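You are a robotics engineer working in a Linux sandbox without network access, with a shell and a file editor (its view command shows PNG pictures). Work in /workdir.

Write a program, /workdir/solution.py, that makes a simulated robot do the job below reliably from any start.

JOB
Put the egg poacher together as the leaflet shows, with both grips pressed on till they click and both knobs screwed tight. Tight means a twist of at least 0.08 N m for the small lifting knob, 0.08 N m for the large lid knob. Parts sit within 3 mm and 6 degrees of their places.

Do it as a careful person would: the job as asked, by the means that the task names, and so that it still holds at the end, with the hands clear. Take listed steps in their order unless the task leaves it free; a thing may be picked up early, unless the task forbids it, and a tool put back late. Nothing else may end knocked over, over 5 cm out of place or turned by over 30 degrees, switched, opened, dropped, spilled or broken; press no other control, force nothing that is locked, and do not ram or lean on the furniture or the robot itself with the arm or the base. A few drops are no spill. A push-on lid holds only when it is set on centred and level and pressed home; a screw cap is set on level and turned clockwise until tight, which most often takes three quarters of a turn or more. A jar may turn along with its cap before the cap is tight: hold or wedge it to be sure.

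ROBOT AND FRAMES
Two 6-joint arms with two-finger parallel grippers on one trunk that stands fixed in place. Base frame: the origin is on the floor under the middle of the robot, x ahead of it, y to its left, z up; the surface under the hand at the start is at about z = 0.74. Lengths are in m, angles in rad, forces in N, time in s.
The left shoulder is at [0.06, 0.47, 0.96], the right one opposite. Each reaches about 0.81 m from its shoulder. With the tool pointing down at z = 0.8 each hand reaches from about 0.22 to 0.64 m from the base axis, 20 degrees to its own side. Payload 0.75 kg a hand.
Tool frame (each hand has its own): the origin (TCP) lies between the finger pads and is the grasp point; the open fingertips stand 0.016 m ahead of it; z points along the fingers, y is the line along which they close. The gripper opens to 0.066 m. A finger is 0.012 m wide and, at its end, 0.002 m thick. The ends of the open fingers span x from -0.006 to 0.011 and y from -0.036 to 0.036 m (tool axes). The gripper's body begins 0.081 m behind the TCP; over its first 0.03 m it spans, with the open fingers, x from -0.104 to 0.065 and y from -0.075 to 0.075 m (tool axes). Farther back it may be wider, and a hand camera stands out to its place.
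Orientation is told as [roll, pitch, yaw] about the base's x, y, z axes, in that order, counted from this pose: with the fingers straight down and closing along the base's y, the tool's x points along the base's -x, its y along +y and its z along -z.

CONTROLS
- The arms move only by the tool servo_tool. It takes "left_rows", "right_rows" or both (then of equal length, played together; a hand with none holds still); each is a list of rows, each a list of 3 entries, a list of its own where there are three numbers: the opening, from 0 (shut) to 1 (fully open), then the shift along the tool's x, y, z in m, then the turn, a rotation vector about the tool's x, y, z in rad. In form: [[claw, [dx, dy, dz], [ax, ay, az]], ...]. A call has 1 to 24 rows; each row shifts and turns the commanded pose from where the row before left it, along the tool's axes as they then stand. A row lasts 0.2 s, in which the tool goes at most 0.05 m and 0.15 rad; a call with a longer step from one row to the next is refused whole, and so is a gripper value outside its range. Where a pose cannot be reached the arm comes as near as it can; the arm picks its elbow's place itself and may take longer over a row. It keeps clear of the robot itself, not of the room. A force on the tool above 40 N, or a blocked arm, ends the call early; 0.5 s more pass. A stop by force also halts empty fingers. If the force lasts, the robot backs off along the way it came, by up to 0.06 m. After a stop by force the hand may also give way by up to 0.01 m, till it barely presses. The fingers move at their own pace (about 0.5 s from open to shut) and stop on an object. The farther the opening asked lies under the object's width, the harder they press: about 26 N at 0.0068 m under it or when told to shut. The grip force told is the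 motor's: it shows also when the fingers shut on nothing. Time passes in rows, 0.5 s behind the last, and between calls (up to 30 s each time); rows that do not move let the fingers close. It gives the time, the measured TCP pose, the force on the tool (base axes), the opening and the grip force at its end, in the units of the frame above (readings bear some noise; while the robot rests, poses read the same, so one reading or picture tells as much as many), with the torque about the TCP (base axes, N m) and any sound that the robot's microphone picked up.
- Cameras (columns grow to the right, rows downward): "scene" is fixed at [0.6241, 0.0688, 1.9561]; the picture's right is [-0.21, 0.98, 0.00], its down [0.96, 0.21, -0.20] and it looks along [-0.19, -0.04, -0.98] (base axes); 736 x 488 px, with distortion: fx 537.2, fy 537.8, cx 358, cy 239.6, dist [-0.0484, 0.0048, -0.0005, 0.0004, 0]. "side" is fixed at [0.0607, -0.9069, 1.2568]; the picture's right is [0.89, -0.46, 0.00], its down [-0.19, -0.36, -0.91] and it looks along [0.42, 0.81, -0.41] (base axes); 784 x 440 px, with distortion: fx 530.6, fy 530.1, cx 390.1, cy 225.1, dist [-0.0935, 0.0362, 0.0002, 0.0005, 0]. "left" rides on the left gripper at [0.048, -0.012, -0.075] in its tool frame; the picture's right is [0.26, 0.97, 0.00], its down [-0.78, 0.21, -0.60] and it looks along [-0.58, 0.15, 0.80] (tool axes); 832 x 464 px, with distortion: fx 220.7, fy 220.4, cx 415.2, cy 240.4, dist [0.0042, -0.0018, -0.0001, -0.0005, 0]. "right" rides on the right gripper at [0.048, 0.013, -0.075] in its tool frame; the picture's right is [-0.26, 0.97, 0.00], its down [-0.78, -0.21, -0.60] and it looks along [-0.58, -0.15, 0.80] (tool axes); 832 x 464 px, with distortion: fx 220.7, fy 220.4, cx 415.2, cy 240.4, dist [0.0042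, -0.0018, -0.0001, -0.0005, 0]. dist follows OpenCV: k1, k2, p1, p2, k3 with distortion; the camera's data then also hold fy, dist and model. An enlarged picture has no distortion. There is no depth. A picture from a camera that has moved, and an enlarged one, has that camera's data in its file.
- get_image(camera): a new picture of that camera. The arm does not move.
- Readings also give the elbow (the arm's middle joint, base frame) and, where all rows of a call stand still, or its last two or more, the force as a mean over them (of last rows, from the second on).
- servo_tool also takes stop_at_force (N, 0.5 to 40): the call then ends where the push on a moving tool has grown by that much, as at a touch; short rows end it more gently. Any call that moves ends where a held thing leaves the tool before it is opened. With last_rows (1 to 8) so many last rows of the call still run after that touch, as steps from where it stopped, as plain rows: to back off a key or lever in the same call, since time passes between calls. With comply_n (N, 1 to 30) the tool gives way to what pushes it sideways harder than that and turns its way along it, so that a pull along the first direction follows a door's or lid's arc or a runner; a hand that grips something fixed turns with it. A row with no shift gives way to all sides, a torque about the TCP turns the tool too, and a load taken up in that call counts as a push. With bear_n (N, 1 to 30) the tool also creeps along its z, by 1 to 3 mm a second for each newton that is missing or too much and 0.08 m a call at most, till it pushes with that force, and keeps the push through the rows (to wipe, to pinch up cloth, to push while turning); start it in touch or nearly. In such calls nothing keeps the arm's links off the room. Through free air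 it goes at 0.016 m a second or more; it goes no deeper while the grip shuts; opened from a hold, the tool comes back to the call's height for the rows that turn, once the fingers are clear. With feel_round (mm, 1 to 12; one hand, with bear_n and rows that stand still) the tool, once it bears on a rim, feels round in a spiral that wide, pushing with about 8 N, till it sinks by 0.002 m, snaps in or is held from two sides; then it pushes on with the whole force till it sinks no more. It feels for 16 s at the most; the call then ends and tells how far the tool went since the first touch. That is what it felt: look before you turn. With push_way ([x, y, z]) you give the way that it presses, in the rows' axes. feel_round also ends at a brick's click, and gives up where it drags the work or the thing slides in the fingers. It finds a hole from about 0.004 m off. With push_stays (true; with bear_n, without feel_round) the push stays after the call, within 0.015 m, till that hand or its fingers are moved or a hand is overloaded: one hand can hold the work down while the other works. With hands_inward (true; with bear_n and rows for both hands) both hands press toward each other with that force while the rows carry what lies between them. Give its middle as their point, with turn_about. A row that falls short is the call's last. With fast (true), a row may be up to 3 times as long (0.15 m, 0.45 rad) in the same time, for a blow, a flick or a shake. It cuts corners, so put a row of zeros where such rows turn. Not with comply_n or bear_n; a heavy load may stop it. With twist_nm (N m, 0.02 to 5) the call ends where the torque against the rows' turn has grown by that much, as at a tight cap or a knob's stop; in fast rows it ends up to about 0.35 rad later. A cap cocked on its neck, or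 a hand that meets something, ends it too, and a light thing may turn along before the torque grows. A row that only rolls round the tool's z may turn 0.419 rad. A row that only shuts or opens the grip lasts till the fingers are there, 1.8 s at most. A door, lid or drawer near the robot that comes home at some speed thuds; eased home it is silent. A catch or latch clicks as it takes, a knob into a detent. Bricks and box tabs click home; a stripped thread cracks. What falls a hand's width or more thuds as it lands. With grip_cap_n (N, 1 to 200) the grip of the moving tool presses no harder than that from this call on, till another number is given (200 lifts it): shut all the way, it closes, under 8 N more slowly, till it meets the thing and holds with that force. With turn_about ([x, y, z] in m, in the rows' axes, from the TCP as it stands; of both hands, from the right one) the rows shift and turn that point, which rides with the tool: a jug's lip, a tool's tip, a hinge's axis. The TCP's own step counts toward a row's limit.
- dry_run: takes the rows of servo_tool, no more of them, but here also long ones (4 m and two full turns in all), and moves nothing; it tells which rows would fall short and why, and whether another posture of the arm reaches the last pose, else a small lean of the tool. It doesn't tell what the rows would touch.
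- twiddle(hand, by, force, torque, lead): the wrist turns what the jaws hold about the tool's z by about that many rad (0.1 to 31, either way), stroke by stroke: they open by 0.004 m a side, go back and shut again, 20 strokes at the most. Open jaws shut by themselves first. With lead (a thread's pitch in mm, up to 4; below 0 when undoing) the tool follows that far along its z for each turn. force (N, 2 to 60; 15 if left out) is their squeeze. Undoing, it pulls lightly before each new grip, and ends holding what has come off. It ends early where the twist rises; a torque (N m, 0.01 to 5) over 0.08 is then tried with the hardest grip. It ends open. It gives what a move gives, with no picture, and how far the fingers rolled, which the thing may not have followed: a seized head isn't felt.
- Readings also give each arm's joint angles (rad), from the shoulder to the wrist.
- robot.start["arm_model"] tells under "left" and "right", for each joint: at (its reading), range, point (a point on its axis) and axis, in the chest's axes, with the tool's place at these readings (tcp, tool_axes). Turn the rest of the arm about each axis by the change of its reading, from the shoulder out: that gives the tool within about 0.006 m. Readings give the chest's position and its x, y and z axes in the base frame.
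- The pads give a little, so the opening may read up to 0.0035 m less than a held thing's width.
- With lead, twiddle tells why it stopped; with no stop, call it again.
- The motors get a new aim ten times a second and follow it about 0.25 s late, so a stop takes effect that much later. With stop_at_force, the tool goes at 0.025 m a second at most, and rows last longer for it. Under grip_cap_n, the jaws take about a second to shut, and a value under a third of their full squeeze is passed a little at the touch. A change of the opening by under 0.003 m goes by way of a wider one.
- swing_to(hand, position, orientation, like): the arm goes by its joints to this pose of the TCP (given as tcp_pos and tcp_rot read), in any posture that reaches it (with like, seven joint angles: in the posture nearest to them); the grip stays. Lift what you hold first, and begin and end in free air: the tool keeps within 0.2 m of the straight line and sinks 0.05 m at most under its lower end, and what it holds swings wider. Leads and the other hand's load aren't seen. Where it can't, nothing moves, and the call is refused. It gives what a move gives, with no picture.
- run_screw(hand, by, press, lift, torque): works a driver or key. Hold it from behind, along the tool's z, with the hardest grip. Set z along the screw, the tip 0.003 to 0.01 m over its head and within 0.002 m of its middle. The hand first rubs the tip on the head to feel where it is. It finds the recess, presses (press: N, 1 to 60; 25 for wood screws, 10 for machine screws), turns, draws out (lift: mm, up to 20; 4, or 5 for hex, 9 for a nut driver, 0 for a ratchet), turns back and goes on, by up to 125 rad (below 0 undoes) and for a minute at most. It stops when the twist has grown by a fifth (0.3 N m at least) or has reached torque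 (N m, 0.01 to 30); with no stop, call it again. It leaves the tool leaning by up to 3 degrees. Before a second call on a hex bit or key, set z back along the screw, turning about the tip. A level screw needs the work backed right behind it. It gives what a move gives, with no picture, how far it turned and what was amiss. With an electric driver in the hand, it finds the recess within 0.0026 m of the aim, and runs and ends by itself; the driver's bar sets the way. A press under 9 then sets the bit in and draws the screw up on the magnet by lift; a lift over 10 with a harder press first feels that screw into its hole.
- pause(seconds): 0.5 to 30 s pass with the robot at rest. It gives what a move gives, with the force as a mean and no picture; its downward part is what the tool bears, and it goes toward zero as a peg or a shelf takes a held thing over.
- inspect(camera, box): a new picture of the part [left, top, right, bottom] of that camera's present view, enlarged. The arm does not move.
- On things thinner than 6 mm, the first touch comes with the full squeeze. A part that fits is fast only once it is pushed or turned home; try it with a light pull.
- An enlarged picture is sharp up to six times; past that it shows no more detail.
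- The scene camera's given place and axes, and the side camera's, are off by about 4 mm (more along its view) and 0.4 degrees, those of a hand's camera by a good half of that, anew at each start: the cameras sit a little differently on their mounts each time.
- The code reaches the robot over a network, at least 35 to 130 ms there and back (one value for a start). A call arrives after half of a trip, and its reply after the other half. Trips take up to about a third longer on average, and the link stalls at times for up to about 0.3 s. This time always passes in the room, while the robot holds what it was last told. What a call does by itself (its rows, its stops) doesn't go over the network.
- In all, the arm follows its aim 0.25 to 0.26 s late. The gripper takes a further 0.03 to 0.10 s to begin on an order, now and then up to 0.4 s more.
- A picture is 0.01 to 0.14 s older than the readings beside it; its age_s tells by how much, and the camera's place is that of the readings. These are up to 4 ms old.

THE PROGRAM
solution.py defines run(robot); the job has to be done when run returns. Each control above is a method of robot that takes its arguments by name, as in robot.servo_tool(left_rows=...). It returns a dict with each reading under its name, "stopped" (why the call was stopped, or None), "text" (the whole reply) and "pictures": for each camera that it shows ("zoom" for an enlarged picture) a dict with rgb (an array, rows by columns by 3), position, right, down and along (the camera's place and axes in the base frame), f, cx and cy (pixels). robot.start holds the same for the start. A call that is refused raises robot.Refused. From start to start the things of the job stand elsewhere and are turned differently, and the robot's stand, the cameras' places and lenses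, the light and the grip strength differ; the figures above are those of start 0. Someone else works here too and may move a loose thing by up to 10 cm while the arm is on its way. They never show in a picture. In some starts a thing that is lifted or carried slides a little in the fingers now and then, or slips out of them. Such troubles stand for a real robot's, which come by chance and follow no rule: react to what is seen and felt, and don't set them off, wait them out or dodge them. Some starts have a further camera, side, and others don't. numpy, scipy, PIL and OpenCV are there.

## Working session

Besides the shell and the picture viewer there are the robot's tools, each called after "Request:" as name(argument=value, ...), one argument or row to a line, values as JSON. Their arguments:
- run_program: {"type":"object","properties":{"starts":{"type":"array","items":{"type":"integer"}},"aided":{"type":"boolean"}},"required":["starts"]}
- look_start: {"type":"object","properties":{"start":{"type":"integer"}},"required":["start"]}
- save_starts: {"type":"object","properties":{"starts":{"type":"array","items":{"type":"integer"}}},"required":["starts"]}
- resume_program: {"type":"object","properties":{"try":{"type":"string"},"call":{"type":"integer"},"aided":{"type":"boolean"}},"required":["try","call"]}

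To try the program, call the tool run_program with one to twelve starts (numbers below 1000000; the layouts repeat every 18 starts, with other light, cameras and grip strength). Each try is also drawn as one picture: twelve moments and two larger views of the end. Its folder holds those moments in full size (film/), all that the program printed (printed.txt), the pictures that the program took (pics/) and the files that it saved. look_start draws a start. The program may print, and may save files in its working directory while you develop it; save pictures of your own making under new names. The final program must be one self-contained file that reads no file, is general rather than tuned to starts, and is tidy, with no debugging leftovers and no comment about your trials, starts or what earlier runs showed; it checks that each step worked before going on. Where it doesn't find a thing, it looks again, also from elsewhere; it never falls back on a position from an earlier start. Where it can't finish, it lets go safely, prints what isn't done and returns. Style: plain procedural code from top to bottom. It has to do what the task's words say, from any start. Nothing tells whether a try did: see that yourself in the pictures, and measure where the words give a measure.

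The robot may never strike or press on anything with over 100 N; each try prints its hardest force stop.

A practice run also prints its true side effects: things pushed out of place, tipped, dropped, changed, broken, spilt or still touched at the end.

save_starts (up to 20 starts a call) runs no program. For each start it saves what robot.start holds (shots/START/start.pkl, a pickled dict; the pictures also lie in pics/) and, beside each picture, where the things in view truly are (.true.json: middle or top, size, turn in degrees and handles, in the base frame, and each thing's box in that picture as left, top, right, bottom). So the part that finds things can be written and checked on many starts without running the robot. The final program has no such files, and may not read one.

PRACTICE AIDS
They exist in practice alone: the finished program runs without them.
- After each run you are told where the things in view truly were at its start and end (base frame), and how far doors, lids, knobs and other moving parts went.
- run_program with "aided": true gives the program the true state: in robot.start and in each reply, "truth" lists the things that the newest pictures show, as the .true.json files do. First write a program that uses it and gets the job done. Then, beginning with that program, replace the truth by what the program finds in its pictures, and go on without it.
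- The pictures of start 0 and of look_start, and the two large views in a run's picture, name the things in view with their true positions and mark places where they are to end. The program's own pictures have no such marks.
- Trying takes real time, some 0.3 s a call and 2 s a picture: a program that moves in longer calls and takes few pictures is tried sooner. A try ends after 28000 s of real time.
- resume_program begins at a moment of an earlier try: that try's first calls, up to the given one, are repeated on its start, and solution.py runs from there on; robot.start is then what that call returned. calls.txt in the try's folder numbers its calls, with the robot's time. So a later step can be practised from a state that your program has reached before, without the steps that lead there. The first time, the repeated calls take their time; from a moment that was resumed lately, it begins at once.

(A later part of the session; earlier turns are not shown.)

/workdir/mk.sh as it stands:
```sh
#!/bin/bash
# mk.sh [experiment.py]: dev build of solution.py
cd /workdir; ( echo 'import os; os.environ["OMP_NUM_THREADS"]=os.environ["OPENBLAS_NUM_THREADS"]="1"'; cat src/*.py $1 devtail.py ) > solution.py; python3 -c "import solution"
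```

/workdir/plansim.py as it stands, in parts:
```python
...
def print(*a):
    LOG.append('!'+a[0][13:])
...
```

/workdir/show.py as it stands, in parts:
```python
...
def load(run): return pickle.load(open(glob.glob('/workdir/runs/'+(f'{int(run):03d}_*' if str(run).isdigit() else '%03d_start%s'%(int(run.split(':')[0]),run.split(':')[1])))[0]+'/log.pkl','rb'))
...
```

Request:
run_program(
  starts=[616774,547224,865473,349249,265921,407856,91451,381861,12528,824726,155404,48335],
)

```text
start 616774: the program ran to its end; ended at 859 s after 614 calls; force stops 0; side effects: none; picture: runs/043_start616774/film.png
truly, at the start (base frame, m): poaching pan middle [0.473, 0.077, 0.784], turned -90.0 degrees; cup plate middle [0.475, 0.392, 0.764], turned -90.0 degrees; poaching cup middle [0.299, 0.392, 0.776], turned 90.0 degrees; poaching cup middle [0.299, 0.292, 0.776], turned 90.0 degrees; poaching cup middle [0.3, 0.192, 0.776], turned 90.0 degrees; poaching cup middle [0.3, -0.038, 0.776], turned -90.0 degrees; poaching cup middle [0.3, -0.138, 0.776], turned -90.0 degrees; poaching cup middle [0.3, -0.238, 0.776], turned -90.0 degrees; poacher lid middle [0.547, -0.298, 0.785], turned -91.0 degrees; pan grip middle [0.307, 0.522, 0.763], turned -60.0 degrees; pan grip middle [0.363, -0.402, 0.758], turned -165.0 degrees; small lifting knob middle [0.365, -0.151, 0.765], turned -115.0 degrees; large lid knob middle [0.298, 0.041, 0.766], turned -90.0 degrees; long beech board middle [0.428, 0.077, 0.746], turned -90.0 degrees; egg poacher leaflet middle [0.757, 0.066, 0.873], turned -98.0 degrees
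truly, at the end (base frame, m): poaching pan middle [0.47, 0.08, 0.784], turned -90.0 degrees; cup plate middle [0.47, 0.079, 0.811], turned -151.0 degrees; poaching cup middle [0.509, 0.144, 0.799], turned 58.0 degrees; poaching cup middle [0.395, 0.08, 0.799], turned 180.0 degrees; poaching cup middle [0.546, 0.079, 0.799], turned 0.0 degrees; poaching cup middle [0.432, 0.014, 0.799], turned -121.0 degrees; poaching cup middle [0.506, 0.013, 0.799], turned -61.0 degrees; poaching cup middle [0.432, 0.144, 0.799], turned 119.0 degrees; poacher lid middle [0.47, 0.081, 0.844], turned -7.0 degrees; pan grip middle [0.471, 0.23, 0.814], turned 89.0 degrees; pan grip middle [0.469, -0.07, 0.814], turned -90.0 degrees; small lifting knob middle [0.47, 0.079, 0.827], turned 117.0 degrees; large lid knob middle [0.47, 0.081, 0.884], turned -129.0 degrees; long beech board middle [0.428, 0.077, 0.746], turned -90.0 degrees
The poacher is put together.

start 547224: the program ran to its end; ended at 1011 s after 710 calls; force stops 0; side effects: none; picture: runs/043_start547224/film.png
truly, at the start (base frame, m): poaching pan middle [0.515, 0.025, 0.784], turned -90.0 degrees; cup plate middle [0.55, 0.379, 0.764], turned 155.0 degrees; poaching cup middle [0.319, 0.347, 0.776], turned 101.0 degrees; poaching cup middle [0.327, 0.245, 0.776], turned -21.0 degrees; poaching cup middle [0.342, 0.14, 0.776], turned 90.0 degrees; poaching cup middle [0.342, -0.09, 0.776], turned -90.0 degrees; poaching cup middle [0.342, -0.19, 0.776], turned -90.0 degrees; poaching cup middle [0.312, -0.307, 0.776], turned 56.0 degrees; poacher lid middle [0.515, -0.293, 0.787], turned -90.0 degrees; pan grip middle [0.274, 0.466, 0.753], turned -69.0 degrees; pan grip middle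 [0.336, -0.412, 0.763], turned 14.0 degrees; small lifting knob middle [0.34, 0.061, 0.765], turned -90.0 degrees; large lid knob middle [0.34, -0.011, 0.766], turned -90.0 degrees; long beech board middle [0.47, 0.025, 0.746], turned -90.0 degrees
truly, at the end (base frame, m): poaching pan middle [0.511, 0.025, 0.784], turned -91.0 degrees; cup plate middle [0.511, 0.026, 0.811], turned 29.0 degrees; poaching cup middle [0.55, 0.09, 0.799], turned 60.0 degrees; poaching cup middle [0.587, 0.026, 0.799], turned -1.0 degrees; poaching cup middle [0.475, 0.091, 0.799], turned 117.0 degrees; poaching cup middle [0.473, -0.039, 0.799], turned -120.0 degrees; poaching cup middle [0.548, -0.04, 0.799], turned -60.0 degrees; poaching cup middle [0.435, 0.027, 0.799], turned 179.0 degrees; poacher lid middle [0.51, 0.027, 0.844], turned -136.0 degrees; pan grip middle [0.512, 0.175, 0.814], turned 89.0 degrees; pan grip middle [0.51, -0.125, 0.814], turned 89.0 degrees; small lifting knob middle [0.511, 0.026, 0.827], turned 89.0 degrees; large lid knob middle [0.51, 0.027, 0.884], turned -142.0 degrees; long beech board middle [0.47, 0.025, 0.746], turned -90.0 degrees
The poacher is put together.

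start 865473: the program ran to its end; ended at 1074 s after 805 calls; force stops 0; side effects: none; picture: runs/043_start865473/film.png
truly, at the start (base frame, m): poaching pan middle [0.565, 0.025, 0.784], turned -90.0 degrees; cup plate middle [0.592, 0.437, 0.764], turned -178.0 degrees; poaching cup middle [0.392, 0.304, 0.776], turned -61.0 degrees; poaching cup middle [0.519, 0.26, 0.776], turned -98.0 degrees; poaching cup middle [0.358, 0.177, 0.776], turned 126.0 degrees; poaching cup middle [0.392, -0.09, 0.776], turned -90.0 degrees; poaching cup middle [0.371, -0.197, 0.776], turned -30.0 degrees; poaching cup middle [0.392, -0.29, 0.776], turned -90.0 degrees; poacher lid middle [0.605, -0.347, 0.787], turned -101.0 degrees; pan grip middle [0.356, 0.497, 0.753], turned -59.0 degrees; pan grip middle [0.373, -0.447, 0.758], turned -60.0 degrees; small lifting knob middle [0.618, 0.225, 0.765], turned -92.0 degrees; large lid knob middle [0.354, -0.005, 0.766], turned 14.0 degrees; long beech board middle [0.52, 0.025, 0.746], turned -90.0 degrees
truly, at the end (base frame, m): poaching pan middle [0.553, 0.028, 0.784], turned -91.0 degrees; cup plate middle [0.554, 0.029, 0.811], turned 30.0 degrees; poaching cup middle [0.63, 0.029, 0.799], turned -2.0 degrees; poaching cup middle [0.593, 0.093, 0.799], turned 57.0 degrees; poaching cup middle [0.593, -0.036, 0.799], turned -61.0 degrees; poaching cup middle [0.479, 0.029, 0.799], turned 178.0 degrees; poaching cup middle [0.518, 0.096, 0.799], turned 120.0 degrees; poaching cup middle [0.516, -0.037, 0.799], turned -120.0 degrees; poacher lid middle [0.552, 0.029, 0.844], turned -155.0 degrees; pan grip middle [0.554, 0.178, 0.814], turned -91.0 degrees; pan grip middle [0.551, -0.122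, 0.814], turned 90.0 degrees; small lifting knob middle [0.554, 0.029, 0.827], turned 133.0 degrees; large lid knob middle [0.552, 0.029, 0.884], turned -71.0 degrees
Trying again: the cup 3 is not where it was.
The poacher is put together.

start 349249: the program ran to its end; ended at 1312 s after 972 calls; force stops 0; side effects: none; picture: runs/043_start349249/film.png
truly, at the start (base frame, m): poaching pan middle [0.523, 0.018, 0.784], turned -88.0 degrees; cup plate middle [0.544, 0.419, 0.764], turned 77.0 degrees; poaching cup middle [0.329, 0.386, 0.776], turned -119.0 degrees; poaching cup middle [0.342, 0.227, 0.776], turned 92.0 degrees; poaching cup middle [0.346, 0.127, 0.776], turned 92.0 degrees; poaching cup middle [0.307, 0.011, 0.776], turned 86.0 degrees; poaching cup middle [0.439, -0.21, 0.776], turned 102.0 degrees; poaching cup middle [0.348, -0.288, 0.776], turned 16.0 degrees; poacher lid middle [0.557, -0.395, 0.787], turned -84.0 degrees; pan grip middle [0.313, 0.513, 0.751], turned -99.0 degrees; pan grip middle [0.333, -0.461, 0.758], turned -177.0 degrees; small lifting knob middle [0.284, 0.099, 0.753], turned 110.0 degrees; large lid knob middle [0.383, -0.372, 0.766], turned 96.0 degrees; long beech board middle [0.478, 0.017, 0.746], turned -88.0 degrees
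truly, at the end (base frame, m): poaching pan middle [0.529, -0.002, 0.784], turned -93.0 degrees; cup plate middle [0.528, -0.001, 0.811], turned -94.0 degrees; poaching cup middle [0.606, -0.006, 0.799], turned -5.0 degrees; poaching cup middle [0.57, 0.062, 0.799], turned 59.0 degrees; poaching cup middle [0.562, -0.07, 0.799], turned -65.0 degrees; poaching cup middle [0.485, -0.064, 0.799], turned -126.0 degrees; poaching cup middle [0.495, 0.068, 0.799], turned 116.0 degrees; poaching cup middle [0.452, 0.005, 0.799], turned 175.0 degrees; poacher lid middle [0.527, -0.003, 0.844], turned -103.0 degrees; pan grip middle [0.537, 0.148, 0.814], turned 87.0 degrees; pan grip middle [0.52, -0.152, 0.814], turned -93.0 degrees; small lifting knob middle [0.528, -0.001, 0.827], turned -149.0 degrees; large lid knob middle [0.527, -0.003, 0.884], turned 34.0 degrees; long beech board middle [0.478, 0.017, 0.746], turned -88.0 degrees
Trying again: the left hand fell short of its aim.
The poacher is put together.

start 265921: the program ran to its end; ended at 885 s after 653 calls; force stops 0; side effects: none; picture: runs/043_start265921/film.png
truly, at the start (base frame, m): poaching pan middle [0.529, 0.025, 0.784], turned -88.0 degrees; cup plate middle [0.522, 0.34, 0.764], turned -88.0 degrees; poaching cup middle [0.319, 0.507, 0.764], turned 106.0 degrees; poaching cup middle [0.349, 0.235, 0.776], turned 92.0 degrees; poaching cup middle [0.324, 0.097, 0.776], turned -17.0 degrees; poaching cup middle [0.359, -0.095, 0.776], turned -88.0 degrees; poaching cup middle [0.397, -0.19, 0.776], turned 177.0 degrees; poaching cup middle [0.372, -0.319, 0.776], turned 85.0 degrees; poacher lid middle [0.568, -0.4, 0.786], turned 92.0 degrees; pan grip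 middle [0.329, 0.389, 0.763], turned 43.0 degrees; pan grip middle [0.364, -0.452, 0.759], turned 152.0 degrees; small lifting knob middle [0.47, -0.182, 0.765], turned 49.0 degrees; large lid knob middle [0.329, -0.013, 0.766], turned 113.0 degrees; long beech board middle [0.484, 0.024, 0.746], turned -88.0 degrees
truly, at the end (base frame, m): poaching pan middle [0.521, 0.03, 0.784], turned -87.0 degrees; cup plate middle [0.521, 0.031, 0.811], turned 93.0 degrees; poaching cup middle [0.48, 0.095, 0.799], turned 122.0 degrees; poaching cup middle [0.556, 0.099, 0.799], turned 63.0 degrees; poaching cup middle [0.595, 0.035, 0.799], turned 3.0 degrees; poaching cup middle [0.486, -0.036, 0.799], turned -118.0 degrees; poaching cup middle [0.562, -0.031, 0.799], turned -57.0 degrees; poaching cup middle [0.447, 0.027, 0.799], turned -176.0 degrees; poacher lid middle [0.52, 0.031, 0.844], turned 164.0 degrees; pan grip middle [0.512, 0.18, 0.814], turned -87.0 degrees; pan grip middle [0.529, -0.119, 0.814], turned -86.0 degrees; small lifting knob middle [0.521, 0.031, 0.827], turned -98.0 degrees; large lid knob middle [0.52, 0.031, 0.884], turned 70.0 degrees; long beech board middle [0.484, 0.024, 0.746], turned -88.0 degrees
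Trying again: the grip 2 is not where it was.
The poacher is put together.

start 407856: the program ran to its end; ended at 936 s after 675 calls; force stops 0; side effects: none; picture: runs/043_start407856/film.png
truly, at the start (base frame, m): poaching pan middle [0.512, 0.025, 0.784], turned -89.0 degrees; cup plate middle [0.558, 0.359, 0.764], turned 6.0 degrees; poaching cup middle [0.315, 0.371, 0.776], turned 68.0 degrees; poaching cup middle [0.315, 0.259, 0.776], turned 176.0 degrees; poaching cup middle [0.323, 0.08, 0.776], turned -143.0 degrees; poaching cup middle [0.31, -0.096, 0.776], turned -3.0 degrees; poaching cup middle [0.342, -0.192, 0.776], turned -89.0 degrees; poaching cup middle [0.334, -0.288, 0.776], turned -99.0 degrees; poacher lid middle [0.528, -0.381, 0.787], turned 92.0 degrees; pan grip middle [0.351, 0.568, 0.751], turned 135.0 degrees; pan grip middle [0.315, -0.373, 0.763], turned 114.0 degrees; small lifting knob middle [0.42, -0.181, 0.765], turned 68.0 degrees; large lid knob middle [0.335, 0.177, 0.766], turned -79.0 degrees; long beech board middle [0.467, 0.025, 0.746], turned -89.0 degrees
truly, at the end (base frame, m): poaching pan middle [0.505, 0.029, 0.784], turned -88.0 degrees; cup plate middle [0.505, 0.028, 0.811], turned 152.0 degrees; poaching cup middle [0.541, 0.094, 0.799], turned 61.0 degrees; poaching cup middle [0.581, 0.031, 0.799], turned 2.0 degrees; poaching cup middle [0.544, -0.036, 0.799], turned -58.0 degrees; poaching cup middle [0.429, 0.026, 0.799], turned -178.0 degrees; poaching cup middle [0.465, 0.093, 0.799], turned 122.0 degrees; poaching cup middle [0.469, -0.037, 0.799], turned -119.0 degrees; poacher lid middle [0.504, 0.029, 0.844], turned 72.0 degrees; pan grip middle [0.5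, 0.178, 0.814], turned 91.0 degrees; pan grip middle [0.509, -0.121, 0.814], turned 92.0 degrees; small lifting knob middle [0.505, 0.028, 0.827], turned -140.0 degrees; large lid knob middle [0.504, 0.029, 0.884], turned -33.0 degrees; long beech board middle [0.467, 0.025, 0.746], turned -89.0 degrees
The poacher is put together.

start 91451: the program ran to its end; ended at 995 s after 724 calls; force stops 0; side effects: none; picture: runs/043_start91451/film.png
truly, at the start (base frame, m): poaching pan middle [0.528, 0.006, 0.784], turned -89.0 degrees; cup plate middle [0.561, 0.317, 0.764], turned -9.0 degrees; poaching cup middle [0.351, 0.319, 0.776], turned 91.0 degrees; poaching cup middle [0.329, 0.217, 0.776], turned -32.0 degrees; poaching cup middle [0.354, 0.119, 0.776], turned 91.0 degrees; poaching cup middle [0.356, -0.111, 0.776], turned -89.0 degrees; poaching cup middle [0.329, -0.483, 0.764], turned -123.0 degrees; poaching cup middle [0.358, -0.311, 0.776], turned -89.0 degrees; poacher lid middle [0.578, -0.343, 0.787], turned 7.0 degrees; pan grip middle [0.338, 0.424, 0.763], turned 137.0 degrees; pan grip middle [0.326, -0.198, 0.763], turned 3.0 degrees; small lifting knob middle [0.352, 0.04, 0.765], turned -89.0 degrees; large lid knob middle [0.33, -0.032, 0.766], turned -59.0 degrees; long beech board middle [0.483, 0.005, 0.746], turned -89.0 degrees
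truly, at the end (base frame, m): poaching pan middle [0.52, 0.009, 0.784], turned -88.0 degrees; cup plate middle [0.52, 0.01, 0.811], turned 151.0 degrees; poaching cup middle [0.595, 0.011, 0.799], turned 1.0 degrees; poaching cup middle [0.56, -0.055, 0.799], turned -59.0 degrees; poaching cup middle [0.557, 0.075, 0.799], turned 61.0 degrees; poaching cup middle [0.445, 0.008, 0.799], turned -179.0 degrees; poaching cup middle [0.482, -0.056, 0.799], turned -118.0 degrees; poaching cup middle [0.481, 0.075, 0.799], turned 122.0 degrees; poacher lid middle [0.519, 0.011, 0.844], turned 46.0 degrees; pan grip middle [0.515, 0.159, 0.814], turned -88.0 degrees; pan grip middle [0.525, -0.141, 0.814], turned -88.0 degrees; small lifting knob middle [0.52, 0.01, 0.827], turned 93.0 degrees; large lid knob middle [0.519, 0.011, 0.884], turned -67.0 degrees
The poacher is put together.

start 381861: the program ran to its end; ended at 999 s after 679 calls; force stops 0; side effects: none; picture: runs/043_start381861/film.png
truly, at the start (base frame, m): poaching pan middle [0.51, 0.019, 0.784], turned -90.0 degrees; cup plate middle [0.539, 0.341, 0.764], turned -18.0 degrees; poaching cup middle [0.321, 0.34, 0.776], turned -19.0 degrees; poaching cup middle [0.339, 0.235, 0.776], turned 90.0 degrees; poaching cup middle [0.338, 0.135, 0.776], turned 90.0 degrees; poaching cup middle [0.337, -0.095, 0.776], turned -90.0 degrees; poaching cup middle [0.319, -0.194, 0.776], turned -1.0 degrees; poaching cup middle [0.335, -0.295, 0.776], turned -90.0 degrees; poacher lid middle [0.552, -0.375, 0.786], turned 159.0 degrees; pan grip middle [0.309, 0.502, 0.753], turned 105.0 degrees; pan grip middle [0.309, -0.407, 0.763], turned -169.0 degrees; small lifting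 knob middle [0.301, 0.066, 0.765], turned -82.0 degrees; large lid knob middle [0.335, -0.016, 0.766], turned -90.0 degrees; long beech board middle [0.465, 0.02, 0.746], turned -90.0 degrees
truly, at the end (base frame, m): poaching pan middle [0.503, 0.018, 0.784], turned -90.0 degrees; cup plate middle [0.503, 0.018, 0.811], turned -150.0 degrees; poaching cup middle [0.579, 0.018, 0.799], turned -1.0 degrees; poaching cup middle [0.541, 0.084, 0.799], turned 60.0 degrees; poaching cup middle [0.467, 0.084, 0.799], turned 120.0 degrees; poaching cup middle [0.466, -0.047, 0.799], turned -120.0 degrees; poaching cup middle [0.54, -0.047, 0.799], turned -60.0 degrees; poaching cup middle [0.428, 0.019, 0.799], turned -180.0 degrees; poacher lid middle [0.503, 0.019, 0.844], turned 128.0 degrees; pan grip middle [0.504, 0.168, 0.814], turned 89.0 degrees; pan grip middle [0.503, -0.132, 0.814], turned -90.0 degrees; small lifting knob middle [0.503, 0.018, 0.827], turned 172.0 degrees; large lid knob middle [0.503, 0.019, 0.884], turned -139.0 degrees; long beech board middle [0.465, 0.02, 0.746], turned -90.0 degrees
The poacher is put together.

start 12528: the program ran to its end; ended at 923 s after 637 calls; force stops 0; side effects: none; picture: runs/043_start12528/film.png
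truly, at the start (base frame, m): poaching pan middle [0.523, 0.033, 0.784], turned -91.0 degrees; cup plate middle [0.55, 0.397, 0.764], turned 91.0 degrees; poaching cup middle [0.343, 0.387, 0.776], turned 170.0 degrees; poaching cup middle [0.353, 0.25, 0.776], turned 89.0 degrees; poaching cup middle [0.351, 0.15, 0.776], turned 89.0 degrees; poaching cup middle [0.348, -0.08, 0.776], turned -91.0 degrees; poaching cup middle [0.347, -0.18, 0.776], turned -91.0 degrees; poaching cup middle [0.309, -0.289, 0.776], turned 94.0 degrees; poacher lid middle [0.576, -0.344, 0.786], turned -1.0 degrees; pan grip middle [0.324, 0.476, 0.763], turned -113.0 degrees; pan grip middle [0.317, -0.375, 0.763], turned -78.0 degrees; small lifting knob middle [0.326, 0.08, 0.765], turned 55.0 degrees; large lid knob middle [0.347, -0.001, 0.766], turned -91.0 degrees; long beech board middle [0.478, 0.033, 0.746], turned -91.0 degrees
truly, at the end (base frame, m): poaching pan middle [0.511, 0.038, 0.784], turned -90.0 degrees; cup plate middle [0.511, 0.039, 0.811], turned 30.0 degrees; poaching cup middle [0.587, 0.04, 0.799], turned 1.0 degrees; poaching cup middle [0.548, 0.105, 0.799], turned 61.0 degrees; poaching cup middle [0.474, 0.104, 0.799], turned 120.0 degrees; poaching cup middle [0.473, -0.026, 0.799], turned -120.0 degrees; poaching cup middle [0.549, -0.027, 0.799], turned -60.0 degrees; poaching cup middle [0.435, 0.039, 0.799], turned -179.0 degrees; poacher lid middle [0.51, 0.039, 0.844], turned 11.0 degrees; pan grip middle [0.51, 0.188, 0.814], turned 90.0 degrees; pan grip middle [0.512, -0.112, 0.814], turned 90.0 degrees; small lifting knob middle [0.511, 0.039, 0.827], turned -79.0 degrees; large lid knob middle [0.51, 0.039, 0.884], turned 176.0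 degrees; long beech board middle [0.478, 0.033, 0.746], turned -91.0 degrees
The poacher is put together.

start 824726: the program ran to its end; ended at 1096 s after 778 calls; force stops 0; side effects: none; picture: runs/043_start824726/film.png
truly, at the start (base frame, m): poaching pan middle [0.554, 0.006, 0.784], turned 82.0 degrees; cup plate middle [0.562, 0.35, 0.764], turned 94.0 degrees; poaching cup middle [0.319, 0.497, 0.764], turned -32.0 degrees; poaching cup middle [0.335, 0.214, 0.776], turned 92.0 degrees; poaching cup middle [0.338, 0.114, 0.776], turned 92.0 degrees; poaching cup middle [0.349, -0.071, 0.776], turned 165.0 degrees; poaching cup middle [0.347, -0.216, 0.776], turned -88.0 degrees; poaching cup middle [0.35, -0.316, 0.776], turned -88.0 degrees; poacher lid middle [0.581, -0.385, 0.786], turned 116.0 degrees; pan grip middle [0.391, 0.383, 0.763], turned 55.0 degrees; pan grip middle [0.327, -0.431, 0.763], turned -33.0 degrees; small lifting knob middle [0.344, 0.293, 0.765], turned 74.0 degrees; large lid knob middle [0.319, 0.029, 0.766], turned 58.0 degrees; long beech board middle [0.469, 0.002, 0.746], turned -88.0 degrees
truly, at the end (base frame, m): poaching pan middle [0.542, 0.014, 0.784], turned 83.0 degrees; cup plate middle [0.541, 0.015, 0.811], turned 23.0 degrees; poaching cup middle [0.511, 0.084, 0.799], turned 113.0 degrees; poaching cup middle [0.586, 0.076, 0.799], turned 52.0 degrees; poaching cup middle [0.616, 0.006, 0.799], turned -5.0 degrees; poaching cup middle [0.57, -0.054, 0.799], turned -67.0 degrees; poaching cup middle [0.495, -0.046, 0.799], turned -128.0 degrees; poaching cup middle [0.465, 0.024, 0.799], turned 173.0 degrees; poacher lid middle [0.541, 0.015, 0.844], turned 171.0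 degrees; pan grip middle [0.56, 0.163, 0.814], turned -97.0 degrees; pan grip middle [0.523, -0.135, 0.814], turned 83.0 degrees; small lifting knob middle [0.541, 0.015, 0.827], turned 53.0 degrees; large lid knob middle [0.541, 0.015, 0.884], turned 19.0 degrees; long beech board middle [0.469, 0.002, 0.746], turned -88.0 degrees
The poacher is put together.

start 155404: the program ran to its end; ended at 840 s after 583 calls; force stops 0; side effects: none; picture: runs/043_start155404/film.png
truly, at the start (base frame, m): poaching pan middle [0.522, 0.021, 0.784], turned -92.0 degrees; cup plate middle [0.587, 0.421, 0.764], turned -50.0 degrees; poaching cup middle [0.36, 0.342, 0.776], turned 88.0 degrees; poaching cup middle [0.357, 0.242, 0.776], turned 88.0 degrees; poaching cup middle [0.329, 0.15, 0.776], turned 18.0 degrees; poaching cup middle [0.345, -0.088, 0.776], turned -92.0 degrees; poaching cup middle [0.342, -0.187, 0.776], turned -92.0 degrees; poaching cup middle [0.338, -0.287, 0.776], turned -92.0 degrees; poacher lid middle [0.511, -0.297, 0.787], turned -92.0 degrees; pan grip middle [0.376, 0.486, 0.761], turned 157.0 degrees; pan grip middle [0.338, -0.377, 0.763], turned -92.0 degrees; small lifting knob middle [0.323, 0.052, 0.765], turned -26.0 degrees; large lid knob middle [0.346, -0.008, 0.766], turned -92.0 degrees; long beech board middle [0.477, 0.023, 0.746], turned -92.0 degrees
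truly, at the end (base frame, m): poaching pan middle [0.514, 0.024, 0.784], turned -91.0 degrees; cup plate middle [0.512, 0.024, 0.811], turned 149.0 degrees; poaching cup middle [0.477, 0.091, 0.799], turned 118.0 degrees; poaching cup middle [0.55, 0.089, 0.799], turned 60.0 degrees; poaching cup middle [0.587, 0.023, 0.799], turned -3.0 degrees; poaching cup middle [0.472, -0.042, 0.799], turned -122.0 degrees; poaching cup middle [0.437, 0.026, 0.799], turned 178.0 degrees; poaching cup middle [0.549, -0.042, 0.799], turned -61.0 degrees; poacher lid middle [0.512, 0.025, 0.844], turned -137.0 degrees; pan grip middle [0.515, 0.174, 0.814], turned 89.0 degrees; pan grip middle [0.512, -0.126, 0.814], turned 90.0 degrees; small lifting knob middle [0.512, 0.024, 0.827], turned -133.0 degrees; large lid knob middle [0.512, 0.025, 0.884], turned -135.0 degrees; long beech board middle [0.477, 0.023, 0.746], turned -92.0 degrees
The poacher is put together.

start 48335: the program ran to its end; ended at 1011 s after 728 calls; force stops 0; side effects: none; picture: runs/043_start48335/film.png
truly, at the start (base frame, m): poaching pan middle [0.565, 0.075, 0.784], turned -90.0 degrees; cup plate middle [0.595, 0.424, 0.764], turned 87.0 degrees; poaching cup middle [0.378, 0.458, 0.776], turned 151.0 degrees; poaching cup middle [0.378, 0.292, 0.776], turned 56.0 degrees; poaching cup middle [0.353, 0.148, 0.776], turned -88.0 degrees; poaching cup middle [0.392, -0.04, 0.776], turned -90.0 degrees; poaching cup middle [0.382, -0.25, 0.776], turned -17.0 degrees; poaching cup middle [0.355, -0.401, 0.764], turned 0.0 degrees; poacher lid middle [0.614, -0.295, 0.787], turned 173.0 degrees; pan grip middle [0.427, 0.563, 0.751], turned 7.0 degrees; pan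 grip middle [0.42, -0.167, 0.763], turned 112.0 degrees; small lifting knob middle [0.329, 0.08, 0.753], turned -102.0 degrees; large lid knob middle [0.39, 0.039, 0.766], turned -90.0 degrees; long beech board middle [0.52, 0.075, 0.746], turned -90.0 degrees
truly, at the end (base frame, m): poaching pan middle [0.558, 0.017, 0.784], turned -90.0 degrees; cup plate middle [0.557, 0.017, 0.811], turned -90.0 degrees; poaching cup middle [0.633, 0.017, 0.799], turned 0.0 degrees; poaching cup middle [0.596, 0.083, 0.799], turned 61.0 degrees; poaching cup middle [0.52, 0.082, 0.799], turned 118.0 degrees; poaching cup middle [0.481, 0.017, 0.799], turned 180.0 degrees; poaching cup middle [0.52, -0.049, 0.799], turned -121.0 degrees; poaching cup middle [0.595, -0.05, 0.799], turned -62.0 degrees; poacher lid middle [0.558, 0.018, 0.844], turned 132.0 degrees; pan grip middle [0.558, 0.167, 0.814], turned -90.0 degrees; pan grip middle [0.559, -0.133, 0.814], turned 91.0 degrees; small lifting knob middle [0.557, 0.017, 0.827], turned 109.0 degrees; large lid knob middle [0.558, 0.018, 0.884], turned -163.0 degrees; long beech board middle [0.52, 0.075, 0.746], turned -90.0 degrees
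The poacher is put together.
```

```bash
cd /workdir; ls runs/043_start349249 runs/043_start349249/film | head -40; python3 - <<'EOF'
import numpy as np
# end poses as reported: pan, plate, 6 cups, lid, 2 grips, small knob, large knob (x, y mm, turn)
D={616774:"470 80 -90 470 79 -151 509 144 58 395 80 180 546 79 0 432 14 -121 506 13 -61 432 144 119 470 81 -7 471 230 89 469 -70 -90 470 79 117 470 81 -129",
547224:"511 25 -91 511 26 29 550 90 60 587 26 -1 475 91 117 473 -39 -120 548 -40 -60 435 27 179 510 27 -136 512 175 89 510 -125 89 511 26 89 510 27 -142",
865473:"553 28 -91 554 29 30 630 29 -2 593 93 57 593 -36 -61 479 29 178 518 96 120 516 -37 -120 552 29 -155 554 178 -91 551 -122 90 554 29 133 552 29 -71",
349249:"529 -2 -93 528 -1 -94 606 -6 -5 570 62 59 562 -70 -65 485 -64 -126 495 68 116 452 5 175 527 -3 -103 537 148 87 520 -152 -93 528 -1 -149 527 -3 34",
265921:"521 30 -87 521 31 93 480 95 122 556 99 63 595 35 3 486 -36 -118 562 -31 -57 447 27 -176 520 31 164 512 180 -87 529 -119 -86 521 31 -98 520 31 70",
407856:"505 29 -88 505 28 152 541 94 61 581 31 2 544 -36 -58 429 26 -178 465 93 122 469 -37 -119 504 29 72 500 178 91 509 -121 92 505 28 -140 504 29 -33",
91451:"520 9 -88 520 10 151 595 11 1 560 -55 -59 557 75 61 445 8 -179 482 -56 -118 481 75 122 519 11 46 515 159 -88 525 -141 -88 520 10 93 519 11 -67",
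381861:"503 18 -90 503 18 -150 579 18 -1 541 84 60 467 84 120 466 -47 -120 540 -47 -60 428 19 -180 503 19 128 504 168 89 503 -132 -90 503 18 172 503 19 -139",
12528:"511 38 -90 511 39 30 587 40 1 548 105 61 474 104 120 473 -26 -120 549 -27 -60 435 39 -179 510 39 11 510 188 90 512 -112 90 511 39 -79 510 39 176",
824726:"542 14 83 541 15 23 511 84 113 586 76 52 616 6 -5 570 -54 -67 495 -46 -128 465 24 173 541 15 171 560 163 -97 523 -135 83 541 15 53 541 15 19",
155404:"514 24 -91 512 24 149 477 91 118 550 89 60 587 23 -3 472 -42 -122 437 26 178 549 -42 -61 512 25 -137 515 174 89 512 -126 90 512 24 -133 512 25 -135",
48335:"558 17 -90 557 17 -90 633 17 0 596 83 61 520 82 118 481 17 180 520 -49 -121 595 -50 -62 558 18 132 558 167 -90 559 -133 91 557 17 109 558 18 -163"}
w=lambda a,p:(a+p/2)%p-p/2
u=lambda a:np.array([np.cos(np.radians(a)),np.sin(np.radians(a))])
for k,s in D.items():
    v=np.array(s.split(),float).reshape(-1,3); pan,pl,cups,lid,gr,sk,lk=v[0],v[1],v[2:8],v[8],v[9:11],v[11],v[12]
    def cup(b): 
        r=[min((np.linalg.norm(c[:2]-b[:2]-76*u(b[2]+a)),abs(w(c[2]-b[2]-a,360))) for a in range(30,360,60)) for c in cups]; return np.max(r,0).round(1)
    g=[min(np.linalg.norm(x[:2]-pan[:2]-150*u(pan[2]+a)) for a in (0,180)) for x in gr]
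    print(k,'plate %.1f/%.0f'%(np.linalg.norm(pl[:2]-pan[:2]),w(pl[2]-pan[2],60)),'cups in plate',cup(pl),'in pan',cup(pan),'lid %.1f'%np.linalg.norm(lid[:2]-pan[:2]),'grips %.1f'%max(g),'knobs',np.linalg.norm(sk[:2]-pl[:2]),np.linalg.norm(lk[:2]-lid[:2]))
EOF
for d in runs/043_*; do echo $d $(grep -c -i "snap" $d/calls.txt) $(grep -c -i "torque grew" $d/calls.txt) $(grep -c -iE "thud|left the|leaves" $d/calls.txt); done; head -c 600 runs/043_start349249/calls.txt
```

```text
runs/043_start349249:
calls.txt
film
film.png
pics
printed.txt
solution.py

runs/043_start349249/film:
00_0s.png
01_43s.png
02_78s.png
03_142s.png
04_198s.png
05_321s.png
06_455s.png
07_665s.png
08_745s.png
09_917s.png
10_1078s.png
11_1312s.png
616774 plate 1.0/-1 cups in plate [1.9 1. ] in pan [2.3 2. ] lid 1.0 grips 1.0 knobs 0.0 0.0
547224 plate 1.0/0 cups in plate [1.7 2. ] in pan [2.3 2. ] lid 2.2 grips 1.6 knobs 0.0 0.0
865473 plate 1.4/1 cups in plate [2.3 3. ] in pan [4. 2.] lid 1.4 grips 1.6 knobs 0.0 0.0
349249 plate 1.4/-1 cups in plate [2.2 3. ] in pan [3.2 3. ] lid 2.2 grips 1.2 knobs 0.0 0.0
265921 plate 1.0/0 cups in plate [1.9 1. ] in pan [2.8 1. ] lid 1.4 grips 1.2 knobs 0.0 0.0
407856 plate 1.0/0 cups in plate [2.1 1. ] in pan [2.1 1. ] lid 1.0 grips 1.2 knobs 0.0 0.0
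91451 plate 1.0/-1 cups in plate [1.5 1. ] in pan [3.1 1. ] lid 2.2 grips 0.3 knobs 0.0 0.0
381861 plate 0.0/0 cups in plate [2. 1.] in pan [2. 1.] lid 1.0 grips 1.0 knobs 0.0 0.0
12528 plate 1.0/0 cups in plate [1.3 1. ] in pan [2. 1.] lid 1.4 grips 1.0 knobs 0.0 0.0
824726 plate 1.4/0 cups in plate [1.2 2. ] in pan [2.6 2. ] lid 1.4 grips 0.7 knobs 0.0 0.0
155404 plate 2.0/0 cups in plate [1.9 2. ] in pan [3.1 2. ] lid 2.2 grips 1.6 knobs 0.0 0.0
48335 plate 1.0/0 cups in plate [1.3 2. ] in pan [1.5 2. ] lid 1.0 grips 1.0 knobs 0.0 0.0
runs/043_start12528 0 0 0
runs/043_start155404 0 0 0
runs/043_start265921 0 0 0
runs/043_start349249 0 0 0
runs/043_start381861 0 0 0
runs/043_start407856 0 0 0
runs/043_start48335 0 0 0
runs/043_start547224 0 0 0
runs/043_start616774 0 0 0
runs/043_start824726 0 0 0
runs/043_start865473 0 0 0
runs/043_start91451 0 0 0
1 3.0 s servo_tool
2 6.0 s servo_tool
3 6.1 s get_image
4 7.7 s inspect
5 9.1 s inspect
6 9.6 s inspect
7 10.8 s inspect
8 12.0 s inspect
9 12.5 s inspect
10 13.1 s inspect
11 13.7 s inspect
12 15.3 s inspect
13 15.9 s inspect
14 16.6 s inspect
15 17.5 s inspect
16 17.8 s inspect
17 21.2 s servo_tool
18 21.2 s get_image
19 23.7 s servo_tool
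20 23.7 s get_image
21 29.3 s servo_tool
22 29.4 s get_image
23 32.4 s servo_tool
24 35.6 s servo_tool
25 35.6 s get_image
26 38.0 s servo_tool
27 38.1 s get_image
28 43.4 s servo_tool
29 43.5 s get_image
30 46.3 s servo_tool
31 49.9 s servo_tool
32 49.9 s 
```

```bash
cd /workdir && python3 - <<'EOF'
import glob,cv2,numpy as np,re
ims=[]
for d in sorted(glob.glob('runs/043_*')):
    fs=sorted(glob.glob(d+'/pics/*zoom*.png')+glob.glob(d+'/pics/*zoom*.jpg'),key=lambda f:int(re.search(r'/(\d+)_[^/]*$',f)[1]))
    im=cv2.imread(fs[-1]); im=cv2.resize(im,(480,318)); cv2.putText(im,d.split('start')[1],(5,20),0,0.6,(0,255,255),2); ims.append(im)
cv2.imwrite('v/end043.png',np.vstack([np.hstack(ims[i:i+3]) for i in range(0,12,3)]))
EOF
```

```text
(no output)
```

View /workdir/v/end043.png

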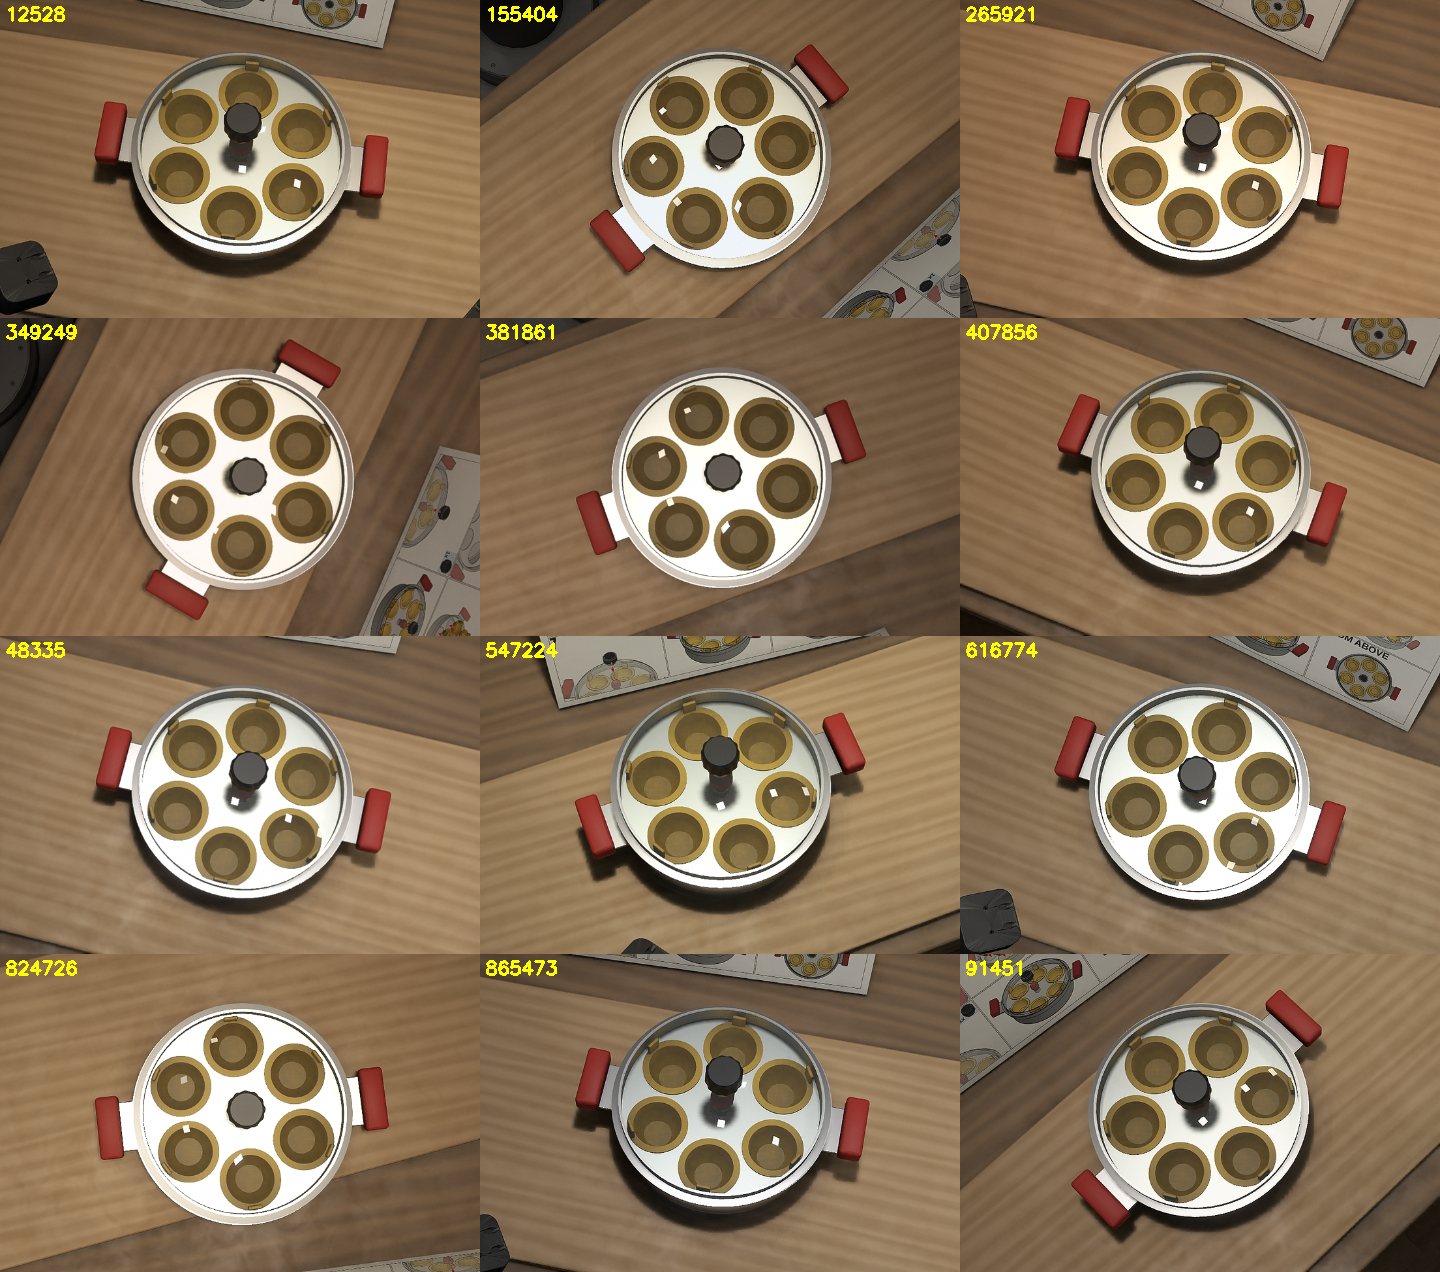

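View /workdir/runs/043_start349249/film.png

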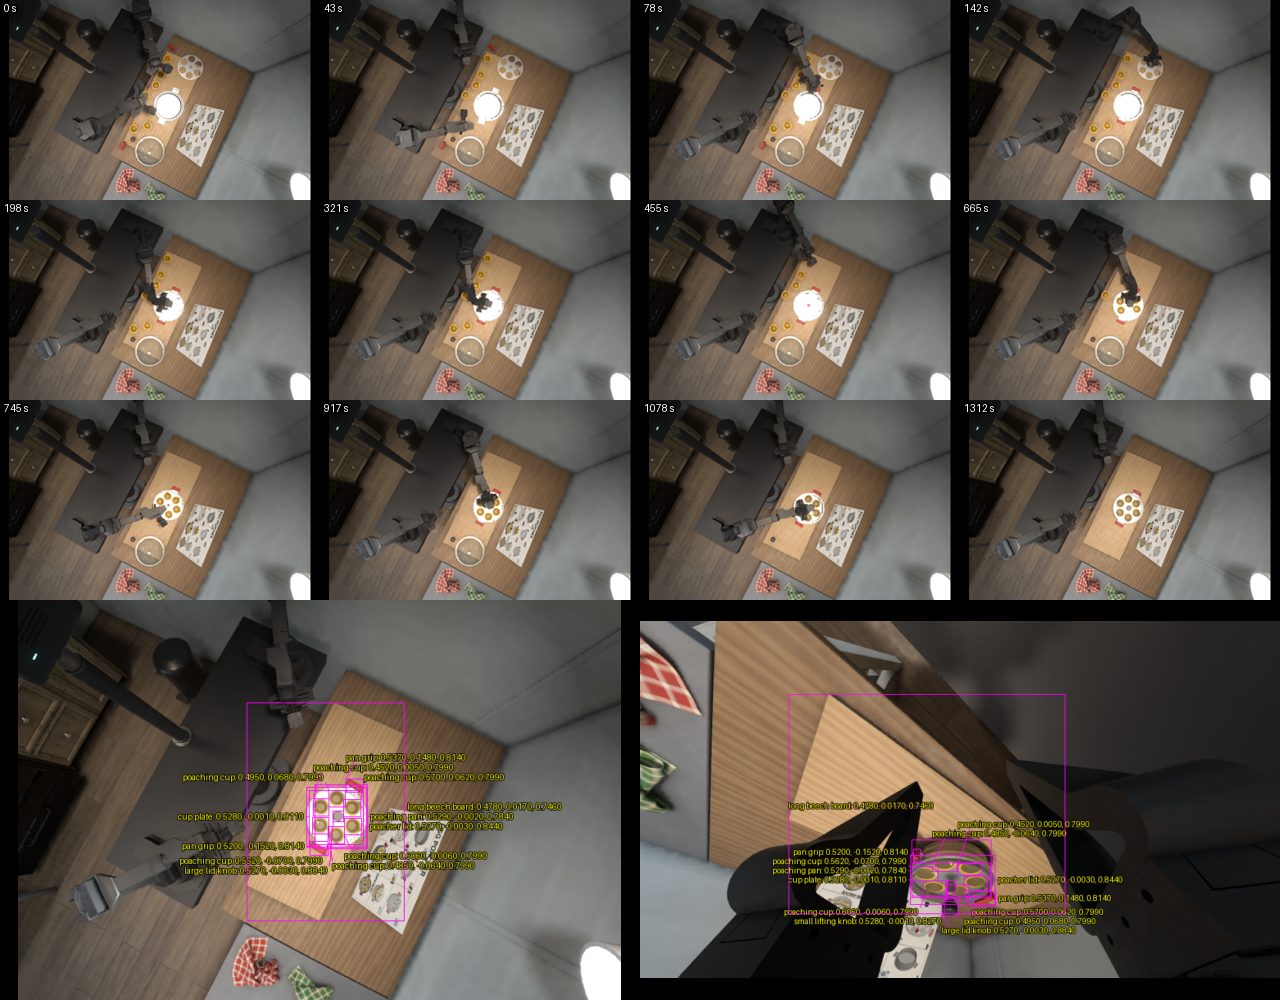

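```bash
cd /workdir && for s in 349249 865473 265921; do echo $s $(ls runs/043_start$s/pics | grep -E "_scene.png" | tr '\n' ' '); done; for d in runs/043_*; do echo -n "$(basename $d | cut -c10-):$(ls $d/pics | grep -c _scene.png) "; done
```

```text
349249 000_scene.png 004_scene.png 546_scene.png
865473 000_scene.png 004_scene.png 045_scene.png 152_scene.png
265921 000_scene.png 004_scene.png 097_scene.png
12528:2 155404:2 265921:3 349249:3 381861:3 407856:2 48335:3 547224:3 616774:2 824726:2 865473:4 91451:2 
```

```bash
cd /workdir && python3 - <<'EOF'
import glob,cv2,numpy as np,json
def crop(s,n):
    f=f'runs/043_start{s}/pics/{n}_scene.png'; im=cv2.imread(f); j=json.load(open(f.replace('.png','.json')))
    P=np.array([[x,y,0.75] for x in(0.22,0.72) for y in(-0.6,0.62)])-j['position']
    R=np.c_[j['right'],j['down'],j['along']]; q=P@R; p=q[:,:2]/q[:,2:]*j['f']+[j['cx'],j['cy']]
    M=cv2.getPerspectiveTransform(np.float32(p),np.float32([[0,0],[732,0],[0,300],[732,300]]))
    o=cv2.warpPerspective(im,M,(732,300),flags=cv2.INTER_CUBIC); cv2.putText(o,f'{s} {n}',(5,20),0,0.6,(0,255,255),2); return o
rows=[np.hstack([crop(s,a),crop(s,b)]) for s,a,b in((349249,'004','546'),(865473,'004','045'),(865473,'045','152'),(265921,'004','097'))]
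cv2.imwrite('v/retry043.png',np.vstack(rows))
EOF
```

```text
(no output)
```

View /workdir/v/retry043.png

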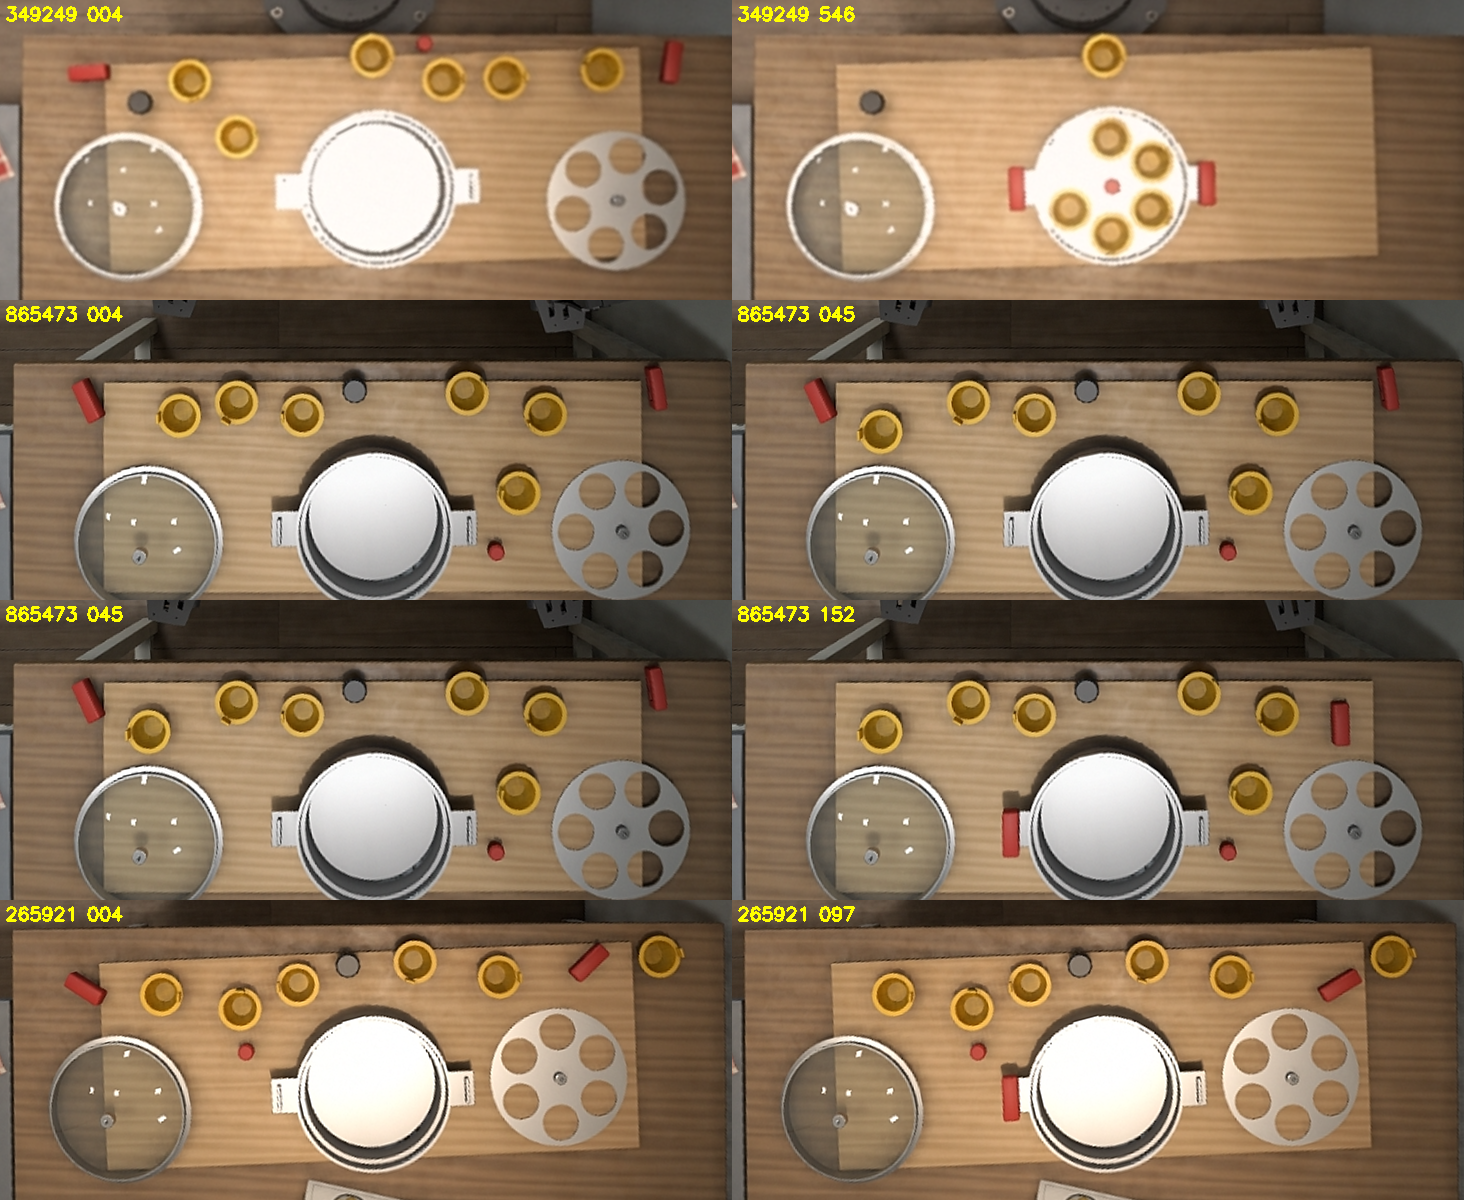

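```bash
cd /workdir && ./mk.sh
```

```text
(no output)
```

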